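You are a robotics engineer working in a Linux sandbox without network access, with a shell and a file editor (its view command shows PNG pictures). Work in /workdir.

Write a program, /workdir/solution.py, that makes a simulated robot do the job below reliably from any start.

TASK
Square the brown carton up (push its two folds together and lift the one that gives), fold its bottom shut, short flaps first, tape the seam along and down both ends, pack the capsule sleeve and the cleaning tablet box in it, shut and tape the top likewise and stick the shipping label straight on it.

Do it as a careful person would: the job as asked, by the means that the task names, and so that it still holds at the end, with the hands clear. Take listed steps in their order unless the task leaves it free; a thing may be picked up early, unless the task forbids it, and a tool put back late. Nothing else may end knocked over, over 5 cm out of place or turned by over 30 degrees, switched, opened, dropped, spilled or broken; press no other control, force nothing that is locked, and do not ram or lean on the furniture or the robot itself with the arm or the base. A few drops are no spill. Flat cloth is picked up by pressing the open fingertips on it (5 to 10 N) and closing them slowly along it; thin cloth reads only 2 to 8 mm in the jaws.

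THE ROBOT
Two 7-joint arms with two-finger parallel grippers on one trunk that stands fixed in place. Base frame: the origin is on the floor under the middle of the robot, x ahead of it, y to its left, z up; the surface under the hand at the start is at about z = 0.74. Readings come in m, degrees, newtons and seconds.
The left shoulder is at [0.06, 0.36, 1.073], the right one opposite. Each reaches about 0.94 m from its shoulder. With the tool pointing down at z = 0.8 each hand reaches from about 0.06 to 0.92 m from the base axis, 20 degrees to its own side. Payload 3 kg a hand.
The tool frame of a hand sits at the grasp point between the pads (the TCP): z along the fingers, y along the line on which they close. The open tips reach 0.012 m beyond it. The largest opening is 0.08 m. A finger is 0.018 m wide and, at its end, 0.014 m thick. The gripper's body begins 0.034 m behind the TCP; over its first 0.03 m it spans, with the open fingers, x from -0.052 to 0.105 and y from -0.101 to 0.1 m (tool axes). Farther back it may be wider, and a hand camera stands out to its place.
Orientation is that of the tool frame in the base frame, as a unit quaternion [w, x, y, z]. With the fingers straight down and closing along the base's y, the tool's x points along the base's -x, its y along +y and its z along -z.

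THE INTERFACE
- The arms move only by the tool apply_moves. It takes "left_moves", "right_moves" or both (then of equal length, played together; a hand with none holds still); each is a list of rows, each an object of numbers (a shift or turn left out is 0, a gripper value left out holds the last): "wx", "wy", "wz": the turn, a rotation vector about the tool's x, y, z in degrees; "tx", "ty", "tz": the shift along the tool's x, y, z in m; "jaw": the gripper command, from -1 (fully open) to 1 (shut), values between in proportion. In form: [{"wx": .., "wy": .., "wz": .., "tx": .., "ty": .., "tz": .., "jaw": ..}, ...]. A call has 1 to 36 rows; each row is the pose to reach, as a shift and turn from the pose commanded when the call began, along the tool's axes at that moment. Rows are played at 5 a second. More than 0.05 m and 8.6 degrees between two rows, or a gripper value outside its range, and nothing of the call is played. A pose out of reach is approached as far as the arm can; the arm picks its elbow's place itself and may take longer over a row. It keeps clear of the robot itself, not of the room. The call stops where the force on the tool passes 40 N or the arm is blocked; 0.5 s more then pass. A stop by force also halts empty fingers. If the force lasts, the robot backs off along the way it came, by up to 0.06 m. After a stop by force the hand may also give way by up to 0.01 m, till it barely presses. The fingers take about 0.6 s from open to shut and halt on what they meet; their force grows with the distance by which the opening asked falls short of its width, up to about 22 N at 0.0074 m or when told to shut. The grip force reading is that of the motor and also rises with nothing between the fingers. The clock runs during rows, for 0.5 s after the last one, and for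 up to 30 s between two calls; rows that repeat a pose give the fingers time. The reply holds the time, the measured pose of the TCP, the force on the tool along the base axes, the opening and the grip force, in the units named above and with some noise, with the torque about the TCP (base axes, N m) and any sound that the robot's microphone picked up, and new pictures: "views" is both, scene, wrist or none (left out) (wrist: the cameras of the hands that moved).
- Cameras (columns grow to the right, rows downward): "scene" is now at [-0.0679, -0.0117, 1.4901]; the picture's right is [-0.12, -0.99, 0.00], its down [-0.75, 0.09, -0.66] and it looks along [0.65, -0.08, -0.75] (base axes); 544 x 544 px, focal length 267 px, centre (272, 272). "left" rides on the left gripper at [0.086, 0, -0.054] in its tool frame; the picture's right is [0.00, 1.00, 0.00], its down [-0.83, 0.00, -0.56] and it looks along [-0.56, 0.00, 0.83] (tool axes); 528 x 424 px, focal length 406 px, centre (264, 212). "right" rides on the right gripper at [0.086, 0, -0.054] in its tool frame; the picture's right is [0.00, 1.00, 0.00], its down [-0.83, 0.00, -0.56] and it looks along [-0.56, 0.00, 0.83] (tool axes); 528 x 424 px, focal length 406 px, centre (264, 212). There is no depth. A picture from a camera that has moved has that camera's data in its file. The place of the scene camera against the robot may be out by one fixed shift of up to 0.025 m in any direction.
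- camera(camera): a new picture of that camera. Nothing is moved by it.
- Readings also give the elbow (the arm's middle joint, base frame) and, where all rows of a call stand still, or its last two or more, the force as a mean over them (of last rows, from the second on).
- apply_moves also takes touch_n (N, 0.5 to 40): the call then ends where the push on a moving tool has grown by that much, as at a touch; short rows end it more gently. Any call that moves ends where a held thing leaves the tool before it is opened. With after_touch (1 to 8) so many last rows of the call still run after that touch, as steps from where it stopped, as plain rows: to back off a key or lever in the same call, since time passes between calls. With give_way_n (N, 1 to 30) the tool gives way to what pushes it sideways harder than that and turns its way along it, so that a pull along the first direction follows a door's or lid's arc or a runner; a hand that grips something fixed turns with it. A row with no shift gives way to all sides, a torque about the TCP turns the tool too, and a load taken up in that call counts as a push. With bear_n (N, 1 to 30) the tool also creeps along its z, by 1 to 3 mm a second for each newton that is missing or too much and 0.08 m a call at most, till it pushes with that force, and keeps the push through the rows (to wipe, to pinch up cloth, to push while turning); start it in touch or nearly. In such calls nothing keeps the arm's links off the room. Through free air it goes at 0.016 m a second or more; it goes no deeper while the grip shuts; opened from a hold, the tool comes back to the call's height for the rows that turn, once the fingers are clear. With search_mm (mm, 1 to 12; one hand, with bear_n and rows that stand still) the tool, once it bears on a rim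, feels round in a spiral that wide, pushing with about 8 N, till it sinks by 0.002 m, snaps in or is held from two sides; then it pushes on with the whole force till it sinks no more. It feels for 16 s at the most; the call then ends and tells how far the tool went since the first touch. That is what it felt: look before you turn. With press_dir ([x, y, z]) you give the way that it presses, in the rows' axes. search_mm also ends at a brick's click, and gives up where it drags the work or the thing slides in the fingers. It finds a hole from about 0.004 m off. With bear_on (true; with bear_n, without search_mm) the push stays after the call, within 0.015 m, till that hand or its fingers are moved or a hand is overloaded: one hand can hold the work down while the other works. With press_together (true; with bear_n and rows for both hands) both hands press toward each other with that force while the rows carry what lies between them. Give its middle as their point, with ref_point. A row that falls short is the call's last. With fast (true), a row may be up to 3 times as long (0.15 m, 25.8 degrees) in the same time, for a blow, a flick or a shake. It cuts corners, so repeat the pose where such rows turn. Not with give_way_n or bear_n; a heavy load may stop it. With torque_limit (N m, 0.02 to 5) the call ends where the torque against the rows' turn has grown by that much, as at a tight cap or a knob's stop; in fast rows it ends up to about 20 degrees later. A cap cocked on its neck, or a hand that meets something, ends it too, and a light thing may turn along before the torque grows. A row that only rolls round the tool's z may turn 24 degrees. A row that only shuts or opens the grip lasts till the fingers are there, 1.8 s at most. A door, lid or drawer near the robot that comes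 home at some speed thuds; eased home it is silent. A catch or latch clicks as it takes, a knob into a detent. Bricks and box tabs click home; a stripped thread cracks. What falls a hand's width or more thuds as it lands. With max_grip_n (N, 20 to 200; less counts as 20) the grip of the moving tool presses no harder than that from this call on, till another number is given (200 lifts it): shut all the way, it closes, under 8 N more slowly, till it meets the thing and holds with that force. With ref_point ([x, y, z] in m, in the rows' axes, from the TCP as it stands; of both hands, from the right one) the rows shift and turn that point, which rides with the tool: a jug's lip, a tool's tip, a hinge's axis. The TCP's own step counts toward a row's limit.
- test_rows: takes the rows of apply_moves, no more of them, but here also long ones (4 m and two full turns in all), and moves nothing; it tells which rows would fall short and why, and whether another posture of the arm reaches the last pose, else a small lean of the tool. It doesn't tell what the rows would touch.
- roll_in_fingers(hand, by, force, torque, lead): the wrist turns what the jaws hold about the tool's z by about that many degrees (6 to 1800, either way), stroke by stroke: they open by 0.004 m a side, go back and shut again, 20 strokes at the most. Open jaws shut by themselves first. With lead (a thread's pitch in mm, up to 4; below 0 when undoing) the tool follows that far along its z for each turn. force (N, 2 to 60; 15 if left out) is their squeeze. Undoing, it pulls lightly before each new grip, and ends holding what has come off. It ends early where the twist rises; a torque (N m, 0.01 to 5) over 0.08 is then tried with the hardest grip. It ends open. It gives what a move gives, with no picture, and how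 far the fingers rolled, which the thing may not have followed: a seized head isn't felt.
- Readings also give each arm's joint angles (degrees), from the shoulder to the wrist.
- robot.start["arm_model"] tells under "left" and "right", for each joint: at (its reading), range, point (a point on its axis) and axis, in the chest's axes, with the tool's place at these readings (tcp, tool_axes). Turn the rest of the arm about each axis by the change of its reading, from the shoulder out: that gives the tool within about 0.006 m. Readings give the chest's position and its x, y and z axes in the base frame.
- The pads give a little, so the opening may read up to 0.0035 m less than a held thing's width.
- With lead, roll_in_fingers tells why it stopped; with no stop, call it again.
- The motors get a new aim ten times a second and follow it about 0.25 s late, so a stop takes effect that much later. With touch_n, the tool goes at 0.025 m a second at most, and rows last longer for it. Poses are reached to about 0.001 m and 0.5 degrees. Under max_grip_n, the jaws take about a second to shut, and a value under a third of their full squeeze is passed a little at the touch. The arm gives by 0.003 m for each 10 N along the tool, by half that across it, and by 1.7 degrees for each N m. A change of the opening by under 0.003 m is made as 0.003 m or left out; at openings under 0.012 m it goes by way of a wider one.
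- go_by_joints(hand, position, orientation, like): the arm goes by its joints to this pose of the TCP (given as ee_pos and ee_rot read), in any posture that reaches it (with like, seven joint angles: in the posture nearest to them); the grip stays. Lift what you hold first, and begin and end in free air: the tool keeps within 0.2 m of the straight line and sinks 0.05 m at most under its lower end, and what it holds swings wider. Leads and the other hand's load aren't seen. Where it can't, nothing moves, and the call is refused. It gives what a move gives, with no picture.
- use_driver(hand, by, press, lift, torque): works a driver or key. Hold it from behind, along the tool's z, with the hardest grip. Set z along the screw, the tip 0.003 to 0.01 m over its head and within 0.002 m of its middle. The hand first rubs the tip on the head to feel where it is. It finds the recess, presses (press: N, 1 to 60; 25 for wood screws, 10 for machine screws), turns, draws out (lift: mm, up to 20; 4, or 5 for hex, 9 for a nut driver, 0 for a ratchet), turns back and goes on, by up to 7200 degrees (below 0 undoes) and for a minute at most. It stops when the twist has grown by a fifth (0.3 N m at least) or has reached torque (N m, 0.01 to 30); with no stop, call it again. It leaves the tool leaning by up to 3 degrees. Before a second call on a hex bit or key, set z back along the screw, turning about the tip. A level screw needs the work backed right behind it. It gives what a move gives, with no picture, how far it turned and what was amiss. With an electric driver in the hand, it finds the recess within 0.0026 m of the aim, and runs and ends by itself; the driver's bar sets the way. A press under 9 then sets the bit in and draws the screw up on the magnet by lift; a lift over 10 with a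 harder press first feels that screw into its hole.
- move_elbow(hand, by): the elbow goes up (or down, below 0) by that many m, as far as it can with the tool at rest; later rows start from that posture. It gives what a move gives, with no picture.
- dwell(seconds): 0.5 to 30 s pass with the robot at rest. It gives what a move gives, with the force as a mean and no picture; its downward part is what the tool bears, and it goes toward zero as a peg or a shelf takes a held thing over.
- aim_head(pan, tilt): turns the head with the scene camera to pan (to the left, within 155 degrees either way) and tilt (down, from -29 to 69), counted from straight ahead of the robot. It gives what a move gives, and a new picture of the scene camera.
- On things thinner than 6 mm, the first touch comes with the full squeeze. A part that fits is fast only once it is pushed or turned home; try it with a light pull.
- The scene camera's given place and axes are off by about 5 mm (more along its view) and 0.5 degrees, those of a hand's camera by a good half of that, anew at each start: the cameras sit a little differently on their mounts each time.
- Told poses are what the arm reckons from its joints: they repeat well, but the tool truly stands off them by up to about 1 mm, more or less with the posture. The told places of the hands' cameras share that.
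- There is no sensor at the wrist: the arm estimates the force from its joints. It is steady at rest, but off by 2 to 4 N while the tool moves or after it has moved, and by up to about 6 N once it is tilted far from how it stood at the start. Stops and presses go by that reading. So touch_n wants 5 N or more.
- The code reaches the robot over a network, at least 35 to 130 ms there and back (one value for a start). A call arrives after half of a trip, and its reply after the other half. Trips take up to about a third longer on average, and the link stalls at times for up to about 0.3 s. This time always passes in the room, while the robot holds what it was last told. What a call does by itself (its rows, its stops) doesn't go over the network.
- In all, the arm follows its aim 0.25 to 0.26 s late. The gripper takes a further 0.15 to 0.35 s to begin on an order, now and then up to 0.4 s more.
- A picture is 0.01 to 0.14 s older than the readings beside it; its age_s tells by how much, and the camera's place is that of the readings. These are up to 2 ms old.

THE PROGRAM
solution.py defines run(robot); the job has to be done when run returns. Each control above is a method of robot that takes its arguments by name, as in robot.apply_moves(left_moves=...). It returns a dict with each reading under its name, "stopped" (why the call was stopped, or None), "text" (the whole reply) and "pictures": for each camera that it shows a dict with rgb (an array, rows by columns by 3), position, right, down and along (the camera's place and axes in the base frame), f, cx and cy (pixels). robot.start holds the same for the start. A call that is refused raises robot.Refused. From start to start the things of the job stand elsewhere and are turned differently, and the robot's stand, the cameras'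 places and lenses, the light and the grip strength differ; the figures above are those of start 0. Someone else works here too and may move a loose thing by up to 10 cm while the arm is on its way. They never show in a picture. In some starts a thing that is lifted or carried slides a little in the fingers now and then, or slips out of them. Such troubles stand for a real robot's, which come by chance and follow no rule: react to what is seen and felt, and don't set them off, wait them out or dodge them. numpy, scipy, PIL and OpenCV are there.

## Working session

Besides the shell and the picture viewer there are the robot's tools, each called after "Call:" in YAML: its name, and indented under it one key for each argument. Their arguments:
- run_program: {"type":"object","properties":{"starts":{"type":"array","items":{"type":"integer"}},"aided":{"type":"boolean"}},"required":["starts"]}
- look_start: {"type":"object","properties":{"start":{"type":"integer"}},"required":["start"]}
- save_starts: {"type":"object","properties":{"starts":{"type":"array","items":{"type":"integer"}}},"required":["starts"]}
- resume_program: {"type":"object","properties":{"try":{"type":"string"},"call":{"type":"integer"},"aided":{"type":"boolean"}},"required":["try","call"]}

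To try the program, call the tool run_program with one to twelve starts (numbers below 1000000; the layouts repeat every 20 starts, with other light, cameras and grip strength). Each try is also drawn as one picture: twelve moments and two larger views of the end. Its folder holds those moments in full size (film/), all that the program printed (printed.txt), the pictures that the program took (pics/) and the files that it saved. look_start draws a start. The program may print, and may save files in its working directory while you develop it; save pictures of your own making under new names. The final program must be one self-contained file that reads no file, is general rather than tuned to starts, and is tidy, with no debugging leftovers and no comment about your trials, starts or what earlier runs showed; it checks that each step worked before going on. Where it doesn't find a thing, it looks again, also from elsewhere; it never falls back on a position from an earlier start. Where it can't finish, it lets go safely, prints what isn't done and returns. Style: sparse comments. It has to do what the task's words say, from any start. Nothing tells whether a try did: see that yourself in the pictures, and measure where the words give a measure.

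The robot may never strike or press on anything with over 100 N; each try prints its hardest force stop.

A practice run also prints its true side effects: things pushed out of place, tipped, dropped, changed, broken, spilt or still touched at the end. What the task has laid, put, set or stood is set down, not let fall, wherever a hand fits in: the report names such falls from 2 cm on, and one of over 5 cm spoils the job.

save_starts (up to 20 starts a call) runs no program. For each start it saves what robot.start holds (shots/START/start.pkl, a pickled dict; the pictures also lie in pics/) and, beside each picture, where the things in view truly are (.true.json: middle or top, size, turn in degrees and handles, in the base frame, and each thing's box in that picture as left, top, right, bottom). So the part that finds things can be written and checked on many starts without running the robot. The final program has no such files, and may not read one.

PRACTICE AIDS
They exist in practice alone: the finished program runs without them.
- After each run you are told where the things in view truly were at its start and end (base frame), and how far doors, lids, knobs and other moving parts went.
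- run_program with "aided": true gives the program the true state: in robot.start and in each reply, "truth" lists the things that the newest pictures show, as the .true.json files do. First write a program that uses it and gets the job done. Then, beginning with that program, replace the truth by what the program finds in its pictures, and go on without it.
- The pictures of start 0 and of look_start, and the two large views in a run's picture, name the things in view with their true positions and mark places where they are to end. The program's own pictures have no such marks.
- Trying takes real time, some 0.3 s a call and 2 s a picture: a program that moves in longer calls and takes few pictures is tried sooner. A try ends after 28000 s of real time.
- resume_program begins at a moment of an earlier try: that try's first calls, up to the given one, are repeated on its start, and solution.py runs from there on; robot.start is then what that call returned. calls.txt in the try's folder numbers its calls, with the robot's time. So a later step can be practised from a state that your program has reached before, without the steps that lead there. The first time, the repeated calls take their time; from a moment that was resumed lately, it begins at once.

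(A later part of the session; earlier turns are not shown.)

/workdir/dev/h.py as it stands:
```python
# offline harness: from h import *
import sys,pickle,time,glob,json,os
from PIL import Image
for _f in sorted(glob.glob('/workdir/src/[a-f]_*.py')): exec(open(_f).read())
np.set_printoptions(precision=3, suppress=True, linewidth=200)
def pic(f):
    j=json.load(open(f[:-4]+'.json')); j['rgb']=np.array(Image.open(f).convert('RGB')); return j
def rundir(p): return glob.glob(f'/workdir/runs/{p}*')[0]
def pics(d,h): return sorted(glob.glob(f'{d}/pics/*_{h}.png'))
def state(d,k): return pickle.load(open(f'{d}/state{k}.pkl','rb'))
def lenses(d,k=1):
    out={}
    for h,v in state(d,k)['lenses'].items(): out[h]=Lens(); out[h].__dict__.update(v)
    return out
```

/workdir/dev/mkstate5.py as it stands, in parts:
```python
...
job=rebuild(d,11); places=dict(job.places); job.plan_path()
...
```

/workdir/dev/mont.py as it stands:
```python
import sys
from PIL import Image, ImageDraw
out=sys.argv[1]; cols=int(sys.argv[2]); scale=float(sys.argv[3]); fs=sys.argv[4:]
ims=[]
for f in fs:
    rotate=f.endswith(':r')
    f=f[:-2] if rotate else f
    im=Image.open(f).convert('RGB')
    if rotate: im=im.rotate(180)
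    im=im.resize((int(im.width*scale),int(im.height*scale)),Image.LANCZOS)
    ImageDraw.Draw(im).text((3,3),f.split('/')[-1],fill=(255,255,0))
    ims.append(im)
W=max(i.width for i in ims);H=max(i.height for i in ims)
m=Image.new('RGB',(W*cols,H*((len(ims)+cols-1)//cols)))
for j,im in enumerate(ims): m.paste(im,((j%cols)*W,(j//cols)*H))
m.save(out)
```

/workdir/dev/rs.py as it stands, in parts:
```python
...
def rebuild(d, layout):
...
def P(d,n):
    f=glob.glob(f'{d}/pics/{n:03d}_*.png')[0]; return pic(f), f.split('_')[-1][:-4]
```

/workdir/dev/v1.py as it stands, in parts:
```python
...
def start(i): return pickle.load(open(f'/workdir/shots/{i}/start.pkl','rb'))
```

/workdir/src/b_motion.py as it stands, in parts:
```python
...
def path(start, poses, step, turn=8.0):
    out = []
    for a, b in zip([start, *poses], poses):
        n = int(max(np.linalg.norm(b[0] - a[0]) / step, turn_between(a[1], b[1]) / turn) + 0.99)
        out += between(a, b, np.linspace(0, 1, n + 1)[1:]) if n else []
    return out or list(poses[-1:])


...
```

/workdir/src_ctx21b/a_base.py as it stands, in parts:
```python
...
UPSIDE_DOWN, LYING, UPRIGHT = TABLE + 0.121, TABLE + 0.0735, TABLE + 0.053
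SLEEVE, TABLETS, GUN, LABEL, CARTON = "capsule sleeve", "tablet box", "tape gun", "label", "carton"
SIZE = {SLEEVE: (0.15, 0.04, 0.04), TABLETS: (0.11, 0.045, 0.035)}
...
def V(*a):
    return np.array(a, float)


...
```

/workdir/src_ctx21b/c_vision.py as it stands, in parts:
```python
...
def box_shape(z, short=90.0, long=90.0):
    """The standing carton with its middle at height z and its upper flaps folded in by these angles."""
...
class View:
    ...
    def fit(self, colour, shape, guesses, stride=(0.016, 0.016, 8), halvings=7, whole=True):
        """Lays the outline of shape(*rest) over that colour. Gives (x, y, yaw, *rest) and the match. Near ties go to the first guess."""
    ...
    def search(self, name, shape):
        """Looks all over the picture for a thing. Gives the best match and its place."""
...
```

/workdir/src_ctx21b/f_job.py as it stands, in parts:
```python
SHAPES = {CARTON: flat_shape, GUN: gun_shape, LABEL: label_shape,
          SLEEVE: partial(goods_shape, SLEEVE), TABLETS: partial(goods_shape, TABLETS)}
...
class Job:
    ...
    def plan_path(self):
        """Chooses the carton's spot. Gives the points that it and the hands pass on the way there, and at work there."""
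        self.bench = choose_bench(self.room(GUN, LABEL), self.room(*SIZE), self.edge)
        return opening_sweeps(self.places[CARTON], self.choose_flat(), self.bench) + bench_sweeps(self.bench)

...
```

```bash
cd /workdir && cat dev/mkstate5.py; cat dev/rs.py; cat src/z_dev.py; cat x.sh; cat mkdev.py; ls dev | tr '\n' ' '
```

```text
import sys; sys.path.insert(0,'/workdir/dev')
from rs import *
d='runs/175_start11011'
job=rebuild(d,11); places=dict(job.places); job.plan_path()
for n in (172,192,211,231):
    p,h=P(d,n); f,m=View(p,job.lenses[h],job.edge).fit(CARTON,partial(box_shape,UPSIDE_DOWN),[(*job.bench,85,50)],(0.016,0.016,6,0,0)); print(n,f.round(4),m)
    if n==172: places[CARTON]=f[:3]
print(job.bench)
pickle.dump({"call":151,"start":{n:job.start[n] for n in ("arm_model","chest position")},"aim":None,"lenses":{c:l.__dict__ for c,l in job.lenses.items()},
  "job":dict(places=places,shapes={CARTON:box_shape(UPSIDE_DOWN,85,50)},edge=job.edge,clutter=job.clutter,bench=job.bench)},open(d+'/state6.pkl','wb'))
# rebuild a Job's survey from a FINAL run's pictures
import sys; sys.path.insert(0,'/workdir/dev')
from h import *
class B: pass
def rebuild(d, layout):
    start=pickle.load(open(f'/workdir/shots/{layout}/start.pkl','rb'))
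    job=Job.__new__(Job); job.lenses={h:Lens() for h in HANDS}
    P={h:[pic(f) for f in pics(d,h)[1:3]] for h in HANDS}
    for h in HANDS: job.lenses[h].calibrate(P[h],0.08)
    starts=sum((View(P[h][0],job.lenses[h]).table_starts() for h in HANDS),[]); job.edge=float(np.percentile(starts,25))
    views=[View(P[h][i],job.lenses[h],job.edge) for i in (0,1) for h in HANDS]
    job.places={n:max((v.search(n,sh) for v in views),key=lambda r:r[0])[1] for n,sh in SHAPES.items()}
    job.clutter=clutter(views[:2],job.places)
    job.bot=B(); job.bot.arms={h:Arm(start['arm_model'][h],np.array(start['chest position'])) for h in HANDS}
    job.start=start
    return job
def P(d,n):
    f=glob.glob(f'{d}/pics/{n:03d}_*.png')[0]; return pic(f), f.split('_')[-1][:-4]
import base64, pickle, sys, traceback, zlib
np.set_printoptions(precision=3, suppress=True, linewidth=200)
#STATE
LOG = open("log.txt", "w", buffering=1)
VERBOSE = FIRST > 0


def log(*a, loud=False):
    print(*a, file=LOG)
    if loud or VERBOSE:
        print(*a)


WATCH = {"capsule sleeve": "cap", "cleaning tablet box": "tab", "red tape gun": "gun", "label feeder": "feeder", "brown carton": "carton"}


class Spy:
    def __init__(self, robot):
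        self.r, self.start, self.Refused, self.n, self.T, self.t = robot, robot.start, robot.Refused, CALL0, {}, 0
        self.last, self.seen, self.inhand, self.shots = robot.start, {}, {}, []

    def watch(self, reply):
        for t in reply.get("truth", []):
            n = WATCH.get(t["name"])
            if n is None:
                continue
            c = V(*t["centre"])
            poses = {}
            for h in HANDS:
                w, x, y, z = self.last[h + "_ee_rot"]
                poses[h] = V(*self.last[h + "_ee_pos"]), Rotation.from_quat([x, y, z, w]).as_matrix()
            h = min(HANDS, key=lambda h: np.linalg.norm(poses[h][0] - c))
            d = np.linalg.norm(poses[h][0] - c)
            holder = [k for k, v in self.job.held.items() if v[0][:3] == n or v[0] == GUN and n == "gun"]
            if holder:
                rel = poses[holder[0]][1].T @ (c - poses[holder[0]][0])
                if n in self.inhand and np.linalg.norm(rel - self.inhand[n]) > 0.004:
                    log("  SLID", self.n, n, (1000 * self.inhand[n]).round(), (1000 * rel).round(), t["yaw"], t.get("tilt"), loud=np.linalg.norm(rel - self.inhand[n]) > 0.008 and not (n != 'gun' and poses[holder[0]][0][2] < 0.83 and self.t > 400))
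                    self.inhand[n] = rel
                self.inhand.setdefault(n, rel)
            else:
                if n in self.seen and n not in self.inhand and np.linalg.norm(c - self.seen[n][0]) > 0.015 and (n != "carton" or min(d, self.seen[n][1]) > 0.19):
                    log("  MOVED", n, "calls", self.seen[n][2], self.n, "t%.0f" % self.t, self.seen[n][0], c, "tcp %.2f>%.2f" % (self.seen[n][1], d), loud=n != "carton" or self.n - self.seen[n][2] < 3)
                self.inhand.pop(n, None)
            self.seen[n] = c, d, self.n

    def __getattr__(self, name):
        def call(**kw):
            before = self.last
            try:
                reply = getattr(self.r, name)(**kw)
            except self.Refused as e:
                log("  ! refused", name, kw.get("hand"), str(e)[:150], loud=name != "go_by_joints")
                raise
            self.n += 1
            self.t = reply.get("time_s", self.t)
            if "time_s" in reply:
                self.last = reply
            for line in reply["text"].split("\n"):
                if "short" in line or "leant" in line or ("heard" in line and "rip" not in line and "snap" not in line) or "stopped in" in line:
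                    log("  !", self.n, line[:200 if "short" in line else 100], loud="as much as was asked" not in line)
            if name == "go_by_joints":
                h = kw["hand"]
                arm, q0, q1 = self.job.bot.arms[h], *(np.radians(r[h + "_joint angles"]) for r in (before, reply))
                poses = [arm.forward(q0 + (q1 - q0) * k)[:2] for k in np.linspace(0, 1, 15)]
                tops = np.array([p - r[:, 2] * d for p, r in poses for d in (0.21, 0.255)])
                lamp = np.maximum(1.39 - tops[:, 2], 0.57 - 0.47 * (tops[:, 2] - 1.39) - tops[:, 0])[tops[:, 1] > -0.25]
                print("  J", self.n, h[0], *np.degrees(q0).round().astype(int), ">", *np.degrees(q1).round().astype(int), "low %.2f lamp %.2f" % (hand_points(poses)[:, 2].min(), lamp.min(initial=1) - 0.05), file=LOG)
            self.T = {t["name"].replace("brown carton ", ""): t for t in reply.get("truth", [])} or self.T
            self.shots = self.shots[-5:] + list(reply.get("pictures", {}).items())
            self.watch(reply)
            return reply
        return call


def true_place(T, name):
    if name in SIZE:
        t = T.get("capsule sleeve" if name == SLEEVE else "cleaning tablet box")
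        return t and V(*t["centre"][:2], t["yaw"])
    if name == LABEL:
        t = T.get("shipping label")
        return t and V(*t["centre"][:2], t["yaw"] + 90)
    if name == GUN:
        t = T.get("red tape gun")
        return t and V(*t["handles"][0][:2], t["yaw"])
    w = T.get("back wall")
    if w and w["now"] > 170:
        a = wrap(np.degrees(np.arctan2(w["axis"][1], w["axis"][0])), 180)
        return V(*(V(*w["centre"]) + rot(Z, a) @ V(0, 0.07, 0))[:2], a)
    for a, c, turn in (("left", "right", 0), ("back", "front", 90)):
        for end in ("bottom", "top"):
            if f"{a} {end} flap" in T and f"{c} {end} flap" in T:
                p, q = (np.array(T[f"{n} {end} flap"]["pivot"]) for n in (a, c))
                if abs(p[2] - q[2]) < 0.02 and p[2] > 0.825:
                    return V(*(p + q)[:2] / 2, np.degrees(np.arctan2(*(p - q)[1::-1])) - 90 + turn)
    if w and abs(w["axis"][2]) < 0.3:
        return V(*w["centre"][:2], np.degrees(np.arctan2(w["axis"][1], w["axis"][0])))


def short(v):
    if isinstance(v, (np.ndarray, tuple, list)):
        v = np.asarray(v, float)
        return str(v.round().astype(int) if abs(v).max() > 1.2 and not isinstance(v, tuple) else v.round(3)).replace("  ", " ")
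    return "%.4f" % v if isinstance(v, (float, np.floating)) else str(v)[:40]


def note(self, tag, *a):
    T = self.robot.T
    if tag in SHAPES:
        p = true_place(T, tag)
        err = "?" if p is None else "%.0f %.0f %.1f" % (*(a[0] - [*p, *a[0][3:]])[:2] * 1000, wrap(a[0][2] - p[2], 180))
        fl = " ".join(f"{n[0]}{n.split()[1][0]}{t['now']:.0f}" for n, t in sorted(T.items()) if "now" in t and n[0] in "bl") if tag == CARTON else ""
        log(" ", tag[:3], "%.3f %.3f" % tuple(a[0][:2]), a[0][2:].round(1), "m%.2f" % a[1], "err", err, fl, loud=a[1] < 0.65)
    elif tag == "fallen":
        t = T.get("red tape gun")
        log("  fallen", self.robot.n, "-" if a[0] is None else "%.3f %.3f %.0f z%.3f p%.0f r%.0f" % (*a[0][:2], wrap(a[0][2]), a[0][3], *wrap(a[0][4:])), "m%.2f" % a[1], len(a[2]),
            "| true", t and "%.3f %.3f %.0f z%.3f tilt %s" % (*t["handles"][0][:2], t["yaw"], t["handles"][0][2], t.get("tilt")))
        pickle.dump(([(np.uint8(np.clip(self.robot.shots[-len(a[2]) + i][1]["rgb"], 0, 255)), self.robot.shots[-len(a[2]) + i][0], {k: v for k, v in self.robot.shots[-len(a[2]) + i][1].items() if k != "rgb"}) for i in range(len(a[2]))],
                     t, a[0], {c: l.__dict__ for c, l in self.lenses.items()}), open(f"fallen{self.robot.n}.pkl", "wb"))
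    elif tag == "peek":
        out = []
        for h in HANDS:
            v = View(self.picture(h), self.lenses[h], self.edge, self.bot.gap(h))
            if a[0]:
                f, m = v.fit(CARTON, lambda: a[0], [self.places[CARTON]], (0.006, 0.006, 3), 4, whole=False)
                out += [short((f - self.places[CARTON]) * (1000, 1000, 1)), "%.2f" % m]
        log("  peek", self.robot.n, *out)
    elif tag == "trouble":
        log("  TROUBLE c%d" % self.robot.n, [f.name for f in traceback.extract_tb(sys.exc_info()[2])][1:], loud=True)
        log([(self.bot.pose(h)[0], self.bot.last[h + "_joint angles"]) for h in HANDS])
        self.picture("scene")
    else:
        log(" ", tag, *map(short, a))


Job.note = note


def run(robot):
    spy = Spy(robot)
    state = pickle.loads(zlib.decompress(base64.b64decode(STATE))) if STATE else None
    if state:
        spy.start = {**robot.start, **state["start"]}
    job = spy.job = Job(spy)
    if state:
        job.__dict__.update(state["job"])
        job.bot.aim = state["aim"] or job.bot.aim
        job.__dict__.pop("gun_load", None)
        job.shapes = job.shapes or {CARTON: box_shape(UPRIGHT if FIRST > 8 else UPSIDE_DOWN, 85, 48)}
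        job.seen = type("Blind", (), {"holds": lambda *a: False})()
        for c in HANDS:
            d = state["lenses"][c]
            job.lenses[c].__dict__.update(d if isinstance(d, dict) else {"tint": d[0], "shift": d[1]})

    def save(k):
        pickle.dump({"call": spy.n, "start": {n: spy.start[n] for n in ("arm_model", "chest position")}, "aim": job.bot.aim,
                     "lenses": {c: l.__dict__ for c, l in job.lenses.items()},
                     "job": {n: v for n, v in job.__dict__.items() if n not in ("robot", "bot", "lenses", "seen")}}, open(f"state{k}.pkl", "wb"))

    plan = job.steps()
    for k in range(FIRST, min(LAST, len(plan))):
        save(k)
        log(k, plan[k].what[:24], "t%.0f c%d" % (spy.t, spy.n))
        if not job.carry_out(plan[max(0, k - 1)], plan[k]):
            log("GAVE UP", k, loud=True)
            break
        if k == 1:
            log("  edge %.3f" % job.edge, "bench", job.bench, "flat", job.choose_flat(*SIZE))
    else:
        save(k + 1)
        log("END", k + 1, loud=True)
    if LAST >= len(plan):
        job.withdraw()
#!/bin/bash
# x.sh file [FIRST prefix]: dev build + experiment file (redefines run or Job methods)
/workdir/mkdev.py ${2:-0} ${3:-17} $4 && cat $1 >> /workdir/solution.py && python -m py_compile /workdir/solution.py
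#!/usr/bin/env python
# mkdev.py FIRST LAST [run folder prefix]
import os,sys,glob,pickle,zlib,base64
first,last=int(sys.argv[1]),int(sys.argv[2]); state=''; call=0
if len(sys.argv)>3:
    d=glob.glob(f'/workdir/runs/{sys.argv[3]}*')[0]; raw=open(glob.glob(f'{d}/**/state{first}.pkl',recursive=True)[0],'rb').read()
    state=base64.b64encode(zlib.compress(raw)).decode(); call=pickle.loads(raw)['call']; print(d.split('/')[-1],'call',call)
s=''.join(open(f).read() for f in sorted(glob.glob('/workdir/src/[a-f]_*.py')))+open('/workdir/src/z_dev.py').read().replace('#STATE',f'FIRST, LAST, CALL0, TRIES, STATE = {first}, {last}, {call}, {os.environ.get("TRIES", 2)}, "{state}"')
open('/workdir/solution.py','w').write(s); compile(s,'s','exec')
arm.py body.py c1.py c2.py cases.pkl cases.py cl.py cl2.py crop.py crowd.py dbg0.py dbg1.py dead.py dead2.py drop.py e1.py e2.py ends.py fail154.pkl fe.py fg.py fit1.py fit2.py fit3.py flat15.py g1.py g2.py gunat.py h.py k.py k10.py k11.py k12.py k13.py k14.py k15.py k7.py k8.py k9.py kin.py kin2.py kin3.py kin4.py kin5.py kin6.py kin7.py kin8.py kin9.py lab1.py layouts.pkl lead.py lead2.py lead3.py lead4.py lean.py lean2.py lean3.py lg.sh lib0.py lib1.py lib2.py lib3.py m1.py m2.py m3.py m4.py m5.py m6.py map.py mkstate.py mkstate2.py mkstate3.py mkstate4.py mkstate5.py mksurv.py mont.py moved.py off.py ops.py p1.py p2.py p3.py p4.py p5.py p6.py p7.py packed.py rs.py s1.py s2.py shear.py shear2.py shift.py slant.py slip_head.py solution_injection.py sq_test.py surv.pkl t1.py tools.py tour.py tubes.py tubes2.py v1.py v2.py v3.py v4.py x_back.py x_flip.py x_flip2.py x_flip3.py x_hold.py x_nosq.py x_sq.py x_sq2.py x_sq3.py 
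```

```bash
cd /workdir && cat src/b_motion.py
```

```text
class Arm:
    """Kinematics, to choose postures that keep the elbow up and the joints off their limits."""

    def __init__(self, model, chest):
        self.q0 = np.radians(model["at"])
        self.low, self.high = np.radians(model["range"]).T
        self.low[3] = max(self.low[3], np.radians(35))
        self.points = np.array(model["point"]) + chest
        self.axes = np.array([unit(a) for a in model["axis"]])
        self.tcp = np.array(model["tcp"]) + chest
        self.tool = Rotation.from_matrix(np.array(model["tool_axes"]).T).as_matrix()

    def forward(self, q):
        r, t, points, spins = np.eye(3), np.zeros(3), [], []
        for point, axis, angle in zip(self.points, self.axes, np.degrees(q - self.q0)):
            points.append(r @ point + t)
            spins.append(r @ axis)
            m = rot(spins[-1], angle)
            r, t = m @ r, m @ (t - points[-1]) + points[-1]
        p = r @ self.tcp + t
        return p, r @ self.tool, np.vstack([np.cross(spins, p - points).T, 0.3 * np.transpose(spins)])

    def solve(self, pose, q, rounds):
        for _ in range(rounds):
            at, tool, jac = self.forward(q)
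            miss = np.r_[pose[0] - at, 0.3 * Rotation.from_matrix(pose[1] @ tool.T).as_rotvec()]
            if np.linalg.norm(miss) < 3e-4:
                break
            dq = jac.T @ np.linalg.solve(jac @ jac.T + 1e-4 * np.eye(6), miss)
            q = np.clip(q + dq * min(1, 0.4 / abs(dq).max()), self.low, self.high)
        return q, np.linalg.norm(miss)

    def follow(self, poses, q):
        """The least distance from a joint limit along the poses, in degrees, and the last posture."""
        least = 180.0
        for pose in poses[:1] + path(poses[0], poses[1:], 0.07, 16):
            q, miss = self.solve(pose, q, 12)
            least = min(least, np.degrees(np.minimum(q - self.low, self.high - q)).min() - 1000 * miss)
            if least < -10:
                break
        return least, q

    def posture(self, poses):
        """A natural posture at poses[0] from which the arm can follow them all, and its margin."""
        found = []
        for twist, roll in itertools.product((0, 70, -70), (-150, -45, 60)):
            q = np.radians([20, 10, 0, 130, twist, 60, roll])
            for _ in range(3):
                q[2] = 0
                q, miss = self.solve(poses[0], q, 15)
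            if all(abs(q - other).max() > 0.3 for other in found):
                found.append(q)
        margins = [self.follow(poses, q)[0] for q in found]
        costs = [abs(q[2]) + abs(q[0]) / 2 + max(0, abs(q[4]) - 1.8) + max(0, -q[5]) / 2 - min(m, 20) / 50 + 3 * (m < 0)
                 for q, m in zip(found, margins)]
        return found[np.argmin(costs)], margins[np.argmin(costs)]

    def leading_to(self, poses, like, joint):
        """The posture at poses[0] from which the arm gets to the last pose with one joint as in `like`."""
        q = np.radians(like)
        for _ in range(10):
            q[joint] = np.radians(like[joint])
            q = self.solve(poses[-1], q, 15)[0]
        return self.follow(poses[::-1], q)[::-1]


def between(a, b, shares):
    turns = Slerp([0, 1], Rotation.from_matrix([a[1], b[1]]))(shares).as_matrix()
    return [(a[0] + (b[0] - a[0]) * k, r) for k, r in zip(shares, turns)]


def path(start, poses, step, turn=8.0):
    out = []
    for a, b in zip([start, *poses], poses):
        n = int(max(np.linalg.norm(b[0] - a[0]) / step, turn_between(a[1], b[1]) / turn) + 0.99)
        out += between(a, b, np.linspace(0, 1, n + 1)[1:]) if n else []
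    return out or list(poses[-1:])


def nearest(poses, pose):
    return np.argmin([np.linalg.norm(p - pose[0]) + 0.003 * turn_between(r, pose[1]) for p, r in poses])


def levelled(pose):
    """The pose at a height for travelling: over the things, with the wrist under the lamp."""
    return V(*pose[0][:2], np.clip(pose[0][2], 1.03, 1.06)), pose[1]


class Bot:
    def __init__(self, robot):
        self.robot, self.last, self.heard = robot, robot.start, ""
        self.arms = {h: Arm(robot.start["arm_model"][h], np.array(robot.start["chest position"])) for h in HANDS}
        self.aim = {h: self.pose(h) for h in HANDS}

    def pose(self, h):
        w, x, y, z = self.last[h + "_ee_rot"]
        return V(*self.last[h + "_ee_pos"]), Rotation.from_quat([x, y, z, w]).as_matrix()

    def force(self, h):
        return V(*self.last[h + "_contact_force"])

    def joints(self, h):
        return np.radians(self.last[h + "_joint angles"])

    def gap(self, h):
        return self.last[h + "_finger_gap"]

    def sync(self, *hands):
        self.aim.update({h: self.pose(h) for h in hands})

    def take(self, reply, touching=False):
        self.last = reply
        self.heard += " ".join(line for line in reply["text"].split("\n") if "heard" in line)
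        if reply["stopped"]:
            self.sync(*HANDS)
            if not touching:
                raise Failed(f"the arm was stopped: {reply['stopped']}")

    def rows(self, h, poses, gaps):
        at, tool = self.aim[h]
        rows = []
        for (p, r), gap in zip(poses, gaps):
            move = (*tool.T @ (p - at), *np.degrees(Rotation.from_matrix(tool.T @ r).as_rotvec()))
            rows.append(dict(zip(("tx", "ty", "tz", "wx", "wy", "wz"), map(float, move))))
            if gap is not None:
                rows[-1]["jaw"] = float(np.clip(1 - gap / 0.04, -1, 1))
        return rows

    def play(self, paths, gaps=None, **options):
        """Plays one pose a row for each hand in paths; gaps holds an opening, or one for each row."""
        count = max(map(len, paths.values()))
        paths = {h: poses + poses[-1:] * (count - len(poses)) for h, poses in paths.items()}
        gaps = {h: np.broadcast_to((gaps or {}).get(h), count) for h in paths}
        for i in range(0, count, 36):
            moves = {h + "_moves": self.rows(h, poses[i:i + 36], gaps[h][i:]) for h, poses in paths.items()}
            self.aim.update({h: poses[i:i + 36][-1] for h, poses in paths.items()})
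            self.take(self.robot.apply_moves(**moves, **options), "touch_n" in options)
            if self.last["stopped"]:
                return
            for h in paths:
                (p, r), (aim, tool) = self.pose(h), self.aim[h]
                if np.linalg.norm(p - aim) > 0.015 or turn_between(r, tool) > 6:
                    self.sync(*HANDS)
                    raise FellShort(f"the {h} arm fell short")

    def creep(self, h, *poses, step=0.004, gap=None, **options):
        self.play({h: path(self.aim[h], poses, step)}, {h: gap}, **options)

    def lower(self, h, pose, slack=0.004):
        self.creep(h, pose, step=0.005, touch_n=10)
        if np.linalg.norm(self.aim[h][0] - pose[0]) > slack:
            raise Failed(f"the {h} hand met something")

    def move_all(self, routes, gaps=None, step=0.045):
        paths = {}
        for h, poses in routes.items():
            *early, before, end = [self.aim[h]] + path(self.aim[h], poses, step)
            paths[h] = (early + [before])[1:] + between(before, end, (0.6, 0.9, 1.0))
        self.play(paths, gaps)

    def move(self, h, *poses, step=0.045, gap=None):
        self.move_all({h: poses}, {h: gap}, step)

    def jaws(self, h, gap, **options):
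        self.play({h: [self.aim[h]] * 6}, {h: gap}, **options)

    def dwell(self, seconds):
        self.take(self.robot.dwell(seconds=seconds))

    def turn_joints(self, h, pose, posture):
        x, y, z, w = Rotation.from_matrix(pose[1]).as_quat().tolist()
        try:
            reply = self.robot.go_by_joints(hand=h, position=pose[0].tolist(), orientation=[w, x, y, z], like=np.degrees(posture).tolist())
        except self.robot.Refused:
            way = [self.arms[h].forward(part_way(self.joints(h), posture, k)) for k in steps(0, 0.9, 0.1)]
            return self.move(h, *map(levelled, way), pose)
        self.aim[h] = pose
        self.take(reply)

    def drawn_in(self, h, pose, posture):
        """The pose moved toward the arm's own shoulder as far as this posture allows both ways, and the posture there."""
        x, y, _ = pose[0]
        for share in (1, 0.6, 0.3, 0):
            near = shifted(pose, share * V(min(0, 0.5 - x), SIDE[h] * max(0, 0.2 - SIDE[h] * (y - MIDDLE)), 0))
            slack, q = self.arms[h].follow([pose, near], posture)
            if slack > 5 and self.arms[h].follow([near, pose], q)[0] > 5:
                break
        return near, q

    def enter(self, routes, gaps=None, like=None):
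        """Takes each hand over the things to the first of its poses, in a posture that suits them all."""
        ways = {}
        for h in sorted(routes, key=lambda h: abs(self.aim[h][0][1] - MIDDLE)):
            arm, poses = self.arms[h], [levelled(routes[h][0]), *routes[h]]
            best, margin = arm.posture(poses) if like is None else arm.leading_to(poses, *like)
            aside, posture = self.drawn_in(h, poses[0], best)
            way = [levelled(self.aim[h])] + [aside] * (len(routes) > 1)
            on_the_way, q = arm.follow([self.aim[h], *way, poses[0]], self.joints(h))
            if on_the_way < 2 or abs(q - best).max() > (0.1 if like else 0.35) or arm.follow(poses, q)[0] < min(15, margin - 2):
                with contextlib.suppress(FellShort):
                    self.move(h, way[0])
                    if way[0][0][0] > 0.52:
                        self.move(h, self.drawn_in(h, way[0], self.joints(h))[0])
                self.turn_joints(h, aside, posture)
                way = []
            elif len(routes) > 1:
                self.move(h, *way)
                way = []
            ways[h] = way + poses[:2]
        self.move_all(ways, gaps)
```

```bash
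cd /workdir && d=runs/178_start12001; python dev/mont.py /tmp/m.png 4 0.62 $d/pics/{175_left,182_right,202_left,216_left,220_left,224_left,226_left,386_left}.png
```

```text
(no output)
```

View /tmp/m.png

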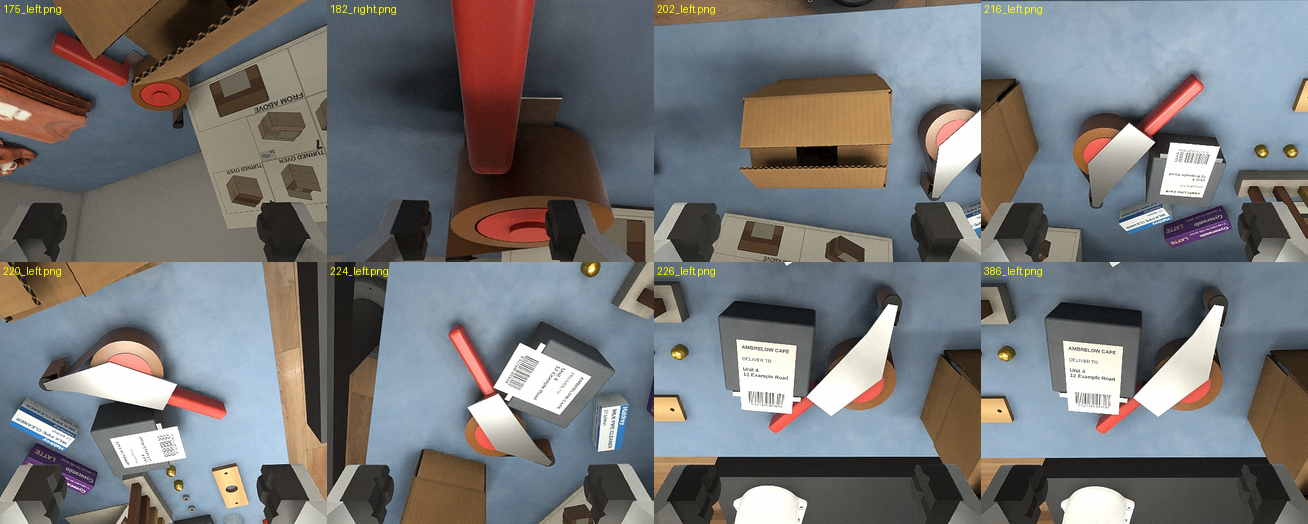

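```bash
cd /workdir && grep -n "^def \|^class " src/e_plan.py src/d_poses.py && sed -n '/^def fallen/,$p' src/e_plan.py | head -200
```

```text
src/e_plan.py:10:def hand_points(poses, gap=0.0):
src/e_plan.py:15:def filled(corners, step=0.04):
src/e_plan.py:20:def solid(parts, place):
src/e_plan.py:29:def traced(points):
src/e_plan.py:35:class Room:
src/e_plan.py:46:def clutter(views, places):
src/e_plan.py:61:def trimmed(cells, point):
src/e_plan.py:67:def lying_place(bench):
src/e_plan.py:71:def flip_sweep(flip):
src/e_plan.py:102:def turning_sweeps(number, start, end):
src/e_plan.py:106:def bench_sweeps(bench):
src/e_plan.py:111:def opening_sweeps(start, flat, bench):
src/e_plan.py:116:def lack(room, points, wanted=0.025):
src/e_plan.py:120:def crowding(room, sweeps):
src/e_plan.py:124:def stretch(carton):
src/e_plan.py:129:def choose_bench(fixed, goods, edge):
src/e_plan.py:141:def choose_flat(fixed, goods, edge, start, bench):
src/e_plan.py:156:def grasp_points(name, lean=28, roll=0):
src/e_plan.py:164:def grasps(name, place, room, leans=(28,)):
src/e_plan.py:173:def bearing(h, place):
src/e_plan.py:179:def carried(h, a, b, k):
src/e_plan.py:186:def packings(name, start, room, carton):
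src/e_plan.py:195:def parkings(name, start, now, later, swept, edge):
src/e_plan.py:218:def taking_poses(name, way):
src/e_plan.py:222:def first_in_reach(name, ways, arms):
src/e_plan.py:234:def out_of_bounds(point, edge):
src/e_plan.py:238:def hanging_route(start, end, over, room, edge):
src/e_plan.py:259:def rightings(lie, place, room, edge, arm):
src/e_plan.py:281:def on_its_plate(lie):
src/e_plan.py:285:def slidings(lie, goal, room, arms):
src/e_plan.py:298:def stations(lie, place, room, edge):
src/e_plan.py:312:def tippings(lie, room):
src/e_plan.py:324:def choose_peeling(label, carton, room, arms, blocked):
src/d_poses.py:13:def on(place, pose):
src/d_poses.py:18:def raised(pose, z):
src/d_poses.py:22:def touch(at, r, toward, gap=0.0, finger=0):
src/d_poses.py:32:def view_pose(h, target, distance, lean=20):
src/d_poses.py:38:def side_view(target, yaw):
src/d_poses.py:42:def rolled(pose, angle):
src/d_poses.py:48:def square_pose(h, a, push=0.0, press=0.003):
src/d_poses.py:64:def beside_fold(h):
src/d_poses.py:73:def flip_pose(h, flip, k, lift=0.0, out=-0.002):
src/d_poses.py:81:def flap_pose(hinge, inward, angle, r, reach, off, gap, finger=0):
src/d_poses.py:87:def short_pose(z, h, a, off=0.0):
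src/d_poses.py:93:def long_pose(z, h, a, off=0.0):
src/d_poses.py:101:def spread_pose(z, h, a, off=0.0):
src/d_poses.py:108:def hold_pose(z, along, up):
src/d_poses.py:112:def gun_grasp():
src/d_poses.py:116:def gun_pose(z, along, up, pitch=-85, slid=0.0):
src/d_poses.py:123:def gun_detour(z):
src/d_poses.py:129:def tail_pose(pitch, turn, lean=0.0):
src/d_poses.py:134:def hub_pose(turn, lean, up):
src/d_poses.py:138:def end_view(h, z):
src/d_poses.py:143:def grasp_pose(name, lean=28, roll=0):
src/d_poses.py:150:def pack_pose(side, end, z):
src/d_poses.py:154:def pinch_pose(h, swing, at, pitch=45):
src/d_poses.py:160:def peel_poses(h, swing, label, pitch):
src/d_poses.py:168:def lay_poses(h, swing, carton):
src/d_poses.py:175:def dab_pose(h, along, up):
```

```bash
cd /workdir && sed 's/runs\/175_start11011/runs\/178_start12001/; s/rebuild(d,11)/rebuild(d,1)/; s/(172,192,211,231)/(202,243)/; s/n==172/n==202/; s/"call":151/"call":163/' dev/mkstate5.py > dev/mkstate6.py && python - <<'EOF'
import re
s=open('/workdir/dev/mkstate6.py').read()
s=s.replace('bench=job.bench)','bench=job.bench,lost={GUN:places[GUN]},gun_home=places[GUN])').replace("print(job.bench)","print(job.bench, places)")
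open('/workdir/dev/mkstate6.py','w').write(s)
EOF
python dev/mkstate6.py; sed -n '/def plan_path/,/def slide_carton/p' src/f_job.py
```

```text
202 [ 0.415 -0.062  1.938 85.    50.   ] 0.9222259726190499
243 [ 0.416 -0.061  2.312 85.    50.   ] 0.928876713694266
[ 0.425 -0.05   4.   ] {'carton': array([ 0.415, -0.062,  1.938]), 'tape gun': array([ 0.328, -0.36 ,  2.75 ]), 'label': array([ 0.472,  0.31 , -6.25 ]), 'capsule sleeve': array([  0.601,   0.109, -62.75 ]), 'tablet box': array([  0.608,  -0.184, -55.5  ])}
    def plan_path(self):
        """Chooses the carton's spot. Gives the points that it and the hands pass on the way there, and at work there."""
        self.bench = choose_bench(self.room(GUN, LABEL), self.room(*SIZE), self.edge)
        return opening_sweeps(self.places[CARTON], self.choose_flat(), self.bench) + bench_sweeps(self.bench)

    def make_room(self):
        """Sets things aside if they lie in the carton's path, or could not be taken once it stands."""
        sweeps, gun, room = self.plan_path(), self.places[GUN], self.room(CARTON, *SIZE)
        shifts = [x - gun[0] for x in (0.48, 0.46, 0.44) if x > gun[0] + 0.05 and room.clearance(placed(GUN_POINTS, (x, *gun[1:]))) > 0.012]
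        if shifts and not self.gun_shift and crowding(self.room(GUN, LABEL), sweeps) > 0.014:
            self.see_gun()
            self.take_gun(shifts[0])
            self.put_back(R)
            sweeps = self.plan_path()
        passed = np.vstack([*sweeps, placed(hand_points([gun_grasp()], 0.05), self.places[GUN])])
        for name, others in ((TABLETS, ()), (SLEEVE, (TABLETS,))):
            later = self.room(GUN, LABEL, *others, extra=[solid(OPEN_CARTON, self.bench)])
            now = self.room(*(other for other in self.places if other != name))
            in_the_way = Room(solid(BODIES[name], self.places[name])).clearance(passed) < 0.014
            way = None if in_the_way else first_in_reach(name, packings(name, self.places[name], later, self.bench), self.bot.arms)
            if way is None or way.roll or way.cramped > 0.02:
                way = self.take_goods(name, parkings(name, self.locate(name), now, later, Room(traced(passed)), self.edge))
                self.set_down(way.hand, way.goal, *way.onward[:-1])

    def check_held(self, h):
        name, least_gap, place, *_ = self.held[h]
        if self.bot.gap(h) < least_gap or "left the tool" in str(self.bot.last["stopped"]):
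            del self.held[h]
            self.lost[name], self.places[name] = place, V(*self.bot.pose(h)[0][:2], self.places[name][2])
            self.bot.jaws(h, self.bot.gap(h) + 0.01)
            raise Failed(f"the {name} slipped out")

    def set_down(self, h, place, *poses):
        *over, pose = poses
        self.bot.move(h, *over, shifted(pose, 0.05 * Z), shifted(pose, 0.025 * Z))
        self.check_held(h)
        self.bot.creep(h, pose, touch_n=10)
        self.check_held(h)
        self.bot.jaws(h, self.bot.gap(h) + 0.024)
        self.places[self.held.pop(h).name] = place
        self.bot.move(h, shifted(pose, 0.05 * Z), over[-1])

    def take_goods(self, name, ways):
        way = first_in_reach(name, (way for way in ways if (way.hand, way.lean, way.roll) not in self.blocked), self.bot.arms)
        if way is None:
            raise Failed(f"the {name} is out of reach")
        bot, h, (pose, lifted) = self.bot, way.hand, taking_poses(name, way)
        self.note("take", h, str(way.end.round(2)), way.lean, way.roll, way.cramped, "" if way.goal is None else str(way.goal.round(2)))
        self.alone(h, [shifted(pose, 0.07 * Z), pose, lifted, *way.onward], SIZE[name][1] + 0.022)
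        self.confirm(name, h)
        self.blocked.add((h, way.lean, way.roll))
        bot.lower(h, pose)
        self.blocked.clear()
        for opening in V(*SIZE[name][1:]) - 0.0045:
            bot.jaws(h, opening + 0.0032 * bool(way.roll))
            if bot.gap(h) > opening + (0.004 if way.roll else 0.0008):
                break
        if way.roll:
            bot.move(h, shifted(pose, 0.01 * Z))
            bot.jaws(h, opening)
        self.held[h] = Load(name, opening + 0.0008, way.end, (lifted, pose))
        self.note("grip", bot.gap(h), bot.last[h + "_finger_force"])
        bot.move(h, shifted(pose, 0.02 * Z), lifted)
        self.check_held(h)
        return way

    def slide_carton(self):
```

```bash
cd /workdir && sed -n '1,65p;114,122p;232,324p' src/e_plan.py; sed -n '108,137p' src/d_poses.py; grep -n "def fallen" -A8 src/*.py; grep -n "GUN_\|^LABEL_\|^FEEDER\|^BODIES\|^HUB\|^TAIL" src/a_base.py src/c_vision.py src/d_poses.py | head -30
```

```text
HAND_POINTS = np.vstack([block((-0.022, 0.022), np.linspace(-0.1, 0.1, 7), (-0.036, -0.07, -0.11)),
                         block((0.05, 0.08, 0.108), (-0.013, 0.013), (-0.05, -0.082)),
                         block([-0.052], (-0.016, 0.016), (-0.043, -0.08)), disc(0, 0, 0.05, (-0.15, -0.22))[::3]])
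CARRY = 0.12
CORNER, CELL, CELLS = V(0.15, -0.75, TABLE), 0.01, (80, 140, 32)
GRID = CORNER + CELL * np.moveaxis(np.indices(CELLS), 0, -1)
BODIES = {GUN: gun_body(), LABEL: feeder_shape(), CARTON: flat_shape(), **{name: goods_shape(name) for name in SIZE}}


def hand_points(poses, gap=0.0):
    points = np.vstack([HAND_POINTS, block((-0.009, 0.009), (-gap / 2 - 0.014, gap / 2 + 0.014), (0.012, -0.015))])
    return np.vstack([p + points @ r.T for p, r in poses])


def filled(corners, step=0.04):
    low, high = corners.min(0), corners.max(0)
    return block(*(np.linspace(a, b, int((b - a) / step) + 2) for a, b in zip(low, high)))


def solid(parts, place):
    taken = np.zeros(CELLS, bool)
    for part in parts:
        outline, foot = np.int32(16 * (placed(part, place) - CORNER)[:, 1::-1] / CELL), np.zeros(CELLS[:2], np.uint8)
        cv2.fillConvexPoly(foot, cv2.convexHull(outline), 1, shift=4)
        taken |= (foot[..., None] > 0) & (GRID[..., 2] < part[:, 2].max() + CELL / 2)
    return taken


def traced(points):
    taken, cells = np.zeros(CELLS, bool), np.int32(np.round((points - CORNER) / CELL))
    taken[tuple(cells[np.all((cells >= 0) & (cells < CELLS), axis=1)].T)] = True
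    return taken


class Room:
    """Tells how far points keep from the cells that are taken."""

    def __init__(self, *taken):
        taken = np.any(taken, axis=0)
        self.distance = CELL * (ndimage.distance_transform_edt(~taken) - ndimage.distance_transform_edt(taken))

    def clearance(self, points):
        return ndimage.map_coordinates(self.distance, ((points - CORNER) / CELL).T, order=1, mode="nearest").min()


def clutter(views, places):
    """The cells taken by things that are not part of the job. These are taken to rise backward from their foot."""
    ground, bare, covered = GRID[:, :, 0], np.zeros(CELLS[:2], bool), np.zeros(CELLS[:2], bool)
    for view in views:
        known = np.any([view.draw(BODIES[name], place) for name, place in places.items()], axis=0)
        in_sight = (cv2.dilate(np.uint8(known), np.ones((15, 15))) == 0) & view.over_table
        bare |= view.sample(view.table * view.over_table, ground) > 0.5
        covered |= view.sample(in_sight, ground) > 0.99
    covered = ndimage.binary_closing(ndimage.binary_opening(covered & ~bare, np.ones((2, 2))), np.ones((1, 19))) & ~bare
    height = np.zeros(CELLS[:2])
    for i in range(1, CELLS[0]):
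        height[i] = covered[i] * np.clip(height[i - 1] + 1.9 * CELL, 0.025, 0.27)
    return covered[..., None] & (GRID[..., 2] - TABLE <= height[..., None])


def trimmed(cells, point):
    """The clutter, with the thing nearest to the point taken to be no taller than the gun."""
    things, gaps = ndimage.label(cells)[0], np.linalg.norm(GRID - point, axis=-1) + 10 * ~cells
    return cells & ((things != things.flat[gaps.argmin()]) | (GRID[..., 2] < TABLE + 0.065))



def lack(room, points, wanted=0.025):
    return max(0.0, wanted - room.clearance(points))


def crowding(room, sweeps):
    return 40 * sum(lack(room, points) ** 2 for points in sweeps)



def out_of_bounds(point, edge):
    return max(0, abs(bearing(R, point)[0] - 0.52) - 0.18) + max(0, edge + 0.08 - point[0])


def hanging_route(start, end, over, room, edge):
    """The places through which the gun is carried while it hangs by its tail, at a slant. Also tells whether it has room."""
    body = np.vstack([(GUN_POINTS - GUN_TAIL) @ (rot(Z, over) @ rot(Y, pitch) @ rot(X, over)).T for pitch in (66, 90)]) + HANGING_Z * Z

    def route(v):
        return np.array([start + (*v[:2], 0), v[2:5], v[5:], end])

    def sweeps(places):
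        return [placed(body, place) for a, b in zip(places, places[1:]) for place in np.linspace(a, b, 12)]

    def cost(v):
        places = route(v)
        return (crowding(room, sweeps(places)) + sum(out_of_bounds(place, edge) for place in places) + 0.05 * np.hypot(*v[:2])
                + 0.01 * np.linalg.norm(np.diff(places[:, :2], axis=0), axis=1).sum())

    yaws = itertools.combinations_with_replacement((start[2], end[2]), 2)
    guesses = [(0, 0, 0.6, start[1], first, 0.6, end[1], second) for first, second in yaws]
    places = route(max((climb(lambda v: -cost(v), v, (0.03, 0.03, *(0.03, 0.03, 20) * 2), 2) for v in guesses), key=lambda result: result[1])[0])
    return places, room.clearance(np.vstack(sweeps(places))) > 0


def rightings(lie, place, room, edge, arm):
    """Ways to raise the fallen gun by its tail till it hangs, carry it to its place and lay it down on its plate."""
    yaw, pitch, over = lie[2], lie[4], 180 * (abs(wrap(lie[5])) > 90)
    nose, spin = fallen(GUN_TAIL, lie) - on((0, 0, yaw), tail_pose(pitch, 0))[0], wrap(place[2] - yaw - over)
    rises = {(turn, lean): [shifted(on((0, 0, yaw), tail_pose(part_way(pitch, 90, k), turn, lean * (1 - k))), nose) for k in np.linspace(0, 1, 8)]
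             for turn, lean in ((0, 0), (0, 20), (0, -10), (180, 0), (180, -20), (180, 10))}
    grips = sorted((grip for grip, rise in rises.items() if room.clearance(hand_points(rise[:1])) > 0 and arm.posture(rise)[1] > 0),
                   key=lambda grip: lack(room, hand_points(rises[grip], 0.056)))
    goals = [V(x, *place[1:]) for x in (place[0], 0.44, 0.47) if x >= max(place[0], 0.41)] if grips else []
    for by, goal in itertools.product((spin, spin - np.copysign(360, spin)), goals):
        end = V(*placed(GUN_NOSE, goal)[:2], yaw + over + by)
        route, free = hanging_route(V(*nose[:2], yaw + over), V(*on(end, tail_pose(70, 0))[0][:2], end[2]), over, room, edge)
        for turn, lean in grips * int(free):
            drift = V(*(route[0] - nose)[:2], max(0.02, 0.02 - nose[2]))
            rise = [shifted(pose, k * drift) for k, pose in zip(np.linspace(0, 1, 8), rises[turn, lean])]
            lay = [on(end, tail_pose(a, turn - over, -a / 2)) for a in range(70, -1, -10)]
            carry = [on(spot, (HANGING_Z * Z, down(turn - over))) for a, b in zip(route, route[1:]) for spot in np.linspace(a, b, 4)]
            carry.append(raised(lay[0], HANGING_Z))
            if arm.posture([levelled(rise[0]), *rise, *carry, *lay])[1] > 3:
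                yield rise, carry, lay


def on_its_plate(lie):
    return np.all(abs(wrap(lie[4:])) < (8, 20))


def slidings(lie, goal, room, arms):
    """Hands and strokes that push the gun by its hub to the goal, with room for both."""
    start, end = (V(*fallen(GUN_HUB, (*place, *lie[3:]))[:2], place[2]) for place in (lie[:3], lie[:3] + wrap(goal - lie[:3])))
    body, places = fallen(GUN_POINTS, (0, 0, 0, *lie[3:])) - fallen(GUN_HUB, (0, 0, 0, *lie[3:])) * (1, 1, 0), np.linspace(start, end, 9)
    free = [room.clearance(placed(body, place)) for place in places]
    if min(free) > min(free[0], free[-1], 0.008) - 0.005:
        for lean, h, turn in itertools.product((0, 15, -15), (R, L), (90, -90, 0, 180, 45, -45, 135, -135)):
            poses = [on(start, hub_pose(turn, lean, 0.06)), *(on(place, hub_pose(turn, lean, -0.006)) for place in places)]
            wrist_can = all(0.3 < bearing(h, at - 0.2 * r[:, 2])[0] < 0.8 for at, r in poses)
            if wrist_can and room.clearance(hand_points(poses, 0.07)) > 0.003 and arms[h].posture([levelled(poses[0]), *poses])[1] > 1:
                yield h, poses


def stations(lie, place, room, edge):
    """Ways that the gun might lie after a slide, the most promising first."""
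    hands = [hand_points([tail_pose(0, turn)], 0.056) + GUN_NOSE * (1, 1, 0) for turn in (0, 180)]

    def cost(station):
        hub, tail = fallen(GUN_HUB, station), fallen(GUN_TAIL, station)
        cramped = 3 * lack(room, fallen(GUN_POINTS, station)) + 2 * min(lack(room, placed(hand, station), 0.01) for hand in hands)
        effort = 0.2 * np.linalg.norm(hub - fallen(GUN_HUB, lie)) + 0.0003 * abs(station[2] - lie[2])
        return cramped + effort + out_of_bounds(hub, edge) + out_of_bounds(tail, edge - 0.1) + 0.1 * np.linalg.norm(hub - placed(GUN_HUB, place))

    moves = block(*[np.linspace(-0.24, 0.24, 9)] * 2, range(-120, 121, 40), [0], [0], [0])
    return sorted((lie + move for move in moves if move.any() and room.clearance(fallen(GUN_POINTS, lie + move)) > 0.005), key=cost)


def tippings(lie, room):
    """Strokes that tilt a gun by its roll till it comes off its edge, and their cost: onto its plate is best."""
    up, place = np.sign(wrap(lie[5])), V(*fallen(GUN_HUB, lie)[:2], lie[2])
    for side, camera in itertools.product((-1, 1), (-X, X)):
        at, tool = fallen(GUN_HUB + 0.036 * up * Y, lie), rot(Z, lie[2]) @ rot(Y, lie[4]) @ rot(X, 90 * up) @ frame(-up * Y, camera)
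        pivot, turns = placed(V(0, 0.025 * side, TABLE), place), [rot(axes(place)[1][:, 0], -side * a) for a in (0, 14, 28, 42)]
        poses = [(pivot + turn @ (at - pivot), turn @ tool) for turn in turns]
        above, away = (shifted(pose, -0.06 * pose[1][:, 2]) for pose in poses[::3])
        body = fallen(GUN_POINTS, (-GUN_HUB[0], 0.07 * side, 0, GUN_Z, 0, 180 * (side != up)))
        yield lack(room, placed(body, place)) + 0.008 * (side != up) + 0.001 * camera[0], [above, *poses, away]


def choose_peeling(label, carton, room, arms, blocked):
def hold_pose(z, along, up):
    return touch(V(0, along, z + HALF[2] + up), rot(Z, -45) @ rot(Y, -28) @ down(), -Z, 0.06)


def gun_grasp():
    return GUN_GRIP + GUN_Z * Z, GUN_TOOL


def gun_pose(z, along, up, pitch=-85, slid=0.0):
    """The roller's axis lies over the seam at y = along, `up` above the carton's top."""
    x = rot(X, -pitch) @ -Y
    gun = np.column_stack([x, np.cross(X, x), X])
    return V(0, along, z + HALF[2] + up) + gun @ (GUN_GRIP - GUN_ROLLER - slid * X), gun @ GUN_TOOL


def gun_detour(z):
    """From the right, behind the hand that holds the flaps, to the left end wall."""
    ways = [(V(x, y, 1.065), rot(Y, a) @ GUN_TOOL) for x, y, a in ((0.12, -0.28, 45), (0.11, 0.07, 45), (0.06, 0.16, 62))]
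    return ways + [gun_pose(z, 0.15, 0), gun_pose(z, 0.138, -0.045)]


def tail_pose(pitch, turn, lean=0.0):
    """The gun stands on its nose, which is the origin, and pivots in the fingers that hold its tail."""
    return rot(Y, pitch) @ (GUN_TAIL - GUN_NOSE) + (TABLE + 0.029 * np.cos(np.radians(pitch))) * Z, rot(Y, lean) @ down(turn)


def hub_pose(turn, lean, up):
    return touch(V(0, 0, TABLE + 0.056 + up), down(turn) @ rot(Y, lean), -Z, 0.07)


src/c_vision.py:40:def fallen(points, lie):
src/c_vision.py-41-    """Points of the gun, moved to how it lies after a fall: (x, y, yaw, z, pitch, roll)."""
src/c_vision.py-42-    return placed((points - GUN_Z * Z) @ (rot(Y, lie[4]) @ rot(X, lie[5])).T + lie[3] * Z, lie)
src/c_vision.py-43-
src/c_vision.py-44-
src/c_vision.py-45-def goods_shape(name):
src/c_vision.py-46-    length, width, height = SIZE[name]
src/c_vision.py-47-    return [block((-length / 2, length / 2), (-width / 2, width / 2), (TABLE, TABLE + height))]
src/c_vision.py-48-
src/a_base.py:24:GUN_Z = TABLE + 0.029
src/a_base.py:25:LABEL_HALF, LABEL_Z, LABEL_ACROSS = (0.057, 0.038), TABLE + 0.075, 0.028
src/c_vision.py:42:    return placed((points - GUN_Z * Z) @ (rot(Y, lie[4]) @ rot(X, lie[5])).T + lie[3] * Z, lie)
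src/c_vision.py:286:        over, under = np.linalg.norm(fallen(V(GUN_Z + 1, GUN_Z - 1)[:, None] * Z, lie) - view.eye, axis=1)
src/d_poses.py:6:GUN_GRIP, GUN_ROLLER = V(0.056, 0, 0), V(0.235, -0.033, 0)
src/d_poses.py:7:GUN_TAIL, GUN_HUB, GUN_NOSE, HANGING_Z = V(-0.035, 0, GUN_Z), V(0.128, 0.024, GUN_Z), V(0.247, 0, GUN_Z), 1.085
src/d_poses.py:8:GUN_TOOL = rot(Y, -17.5) @ down()
src/d_poses.py:113:    return GUN_GRIP + GUN_Z * Z, GUN_TOOL
src/d_poses.py:120:    return V(0, along, z + HALF[2] + up) + gun @ (GUN_GRIP - GUN_ROLLER - slid * X), gun @ GUN_TOOL
src/d_poses.py:125:    ways = [(V(x, y, 1.065), rot(Y, a) @ GUN_TOOL) for x, y, a in ((0.12, -0.28, 45), (0.11, 0.07, 45), (0.06, 0.16, 62))]
src/d_poses.py:131:    return rot(Y, pitch) @ (GUN_TAIL - GUN_NOSE) + (TABLE + 0.029 * np.cos(np.radians(pitch))) * Z, rot(Y, lean) @ down(turn)
```

```bash
cd /workdir && cat > dev/mkstate6.py <<'EOF'
import sys; sys.path.insert(0,'/workdir/dev')
from rs import *
d='runs/178_start12001'
job=rebuild(d,1); places=dict(job.places); job.plan_path()
p,h=P(d,202); f,m=View(p,job.lenses[h],job.edge).fit(CARTON,partial(box_shape,UPSIDE_DOWN),[(*job.bench,85,50)],(0.016,0.016,6,0,0)); places[CARTON]=f[:3]
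p,h=P(d,220); v=View(p,job.lenses[h],job.edge)
for n in SIZE:
    m,pl=v.search(n,SHAPES[n]); print(n,m,pl); places[n]=pl
p,h=P(d,170); f,m=View(p,job.lenses[h],job.edge).fit(GUN,gun_shape,[places[GUN],places[GUN]+(0.13,0,0)],(0.016,0.016,6)); print(f,m)
home=places[GUN].copy(); places[GUN]=V(0.44,0.2,0)
pickle.dump({"call":163,"start":{n:job.start[n] for n in ("arm_model","chest position")},"aim":None,"lenses":{c:l.__dict__ for c,l in job.lenses.items()},
  "job":dict(places=places,shapes={CARTON:box_shape(UPSIDE_DOWN,85,50)},edge=job.edge,clutter=job.clutter,bench=job.bench,lost={GUN:f[:3]},gun_home=home,gun_shift=f[0]-home[0])},open(d+'/state6.pkl','wb'))
print(home,places)
EOF
python dev/mkstate6.py
```

```text
capsule sleeve 0.8823568771168556 [  0.701   0.361 -59.   ]
tablet box 0.960416189126931 [  0.658   0.242 -60.25 ]
[ 0.48  -0.361  2.938] 0.8526261264503194
[ 0.328 -0.36   2.75 ] {'carton': array([ 0.415, -0.062,  1.938]), 'tape gun': array([0.44, 0.2 , 0.  ]), 'label': array([ 0.472,  0.31 , -6.25 ]), 'capsule sleeve': array([  0.701,   0.361, -59.   ]), 'tablet box': array([  0.658,   0.242, -60.25 ])}
```

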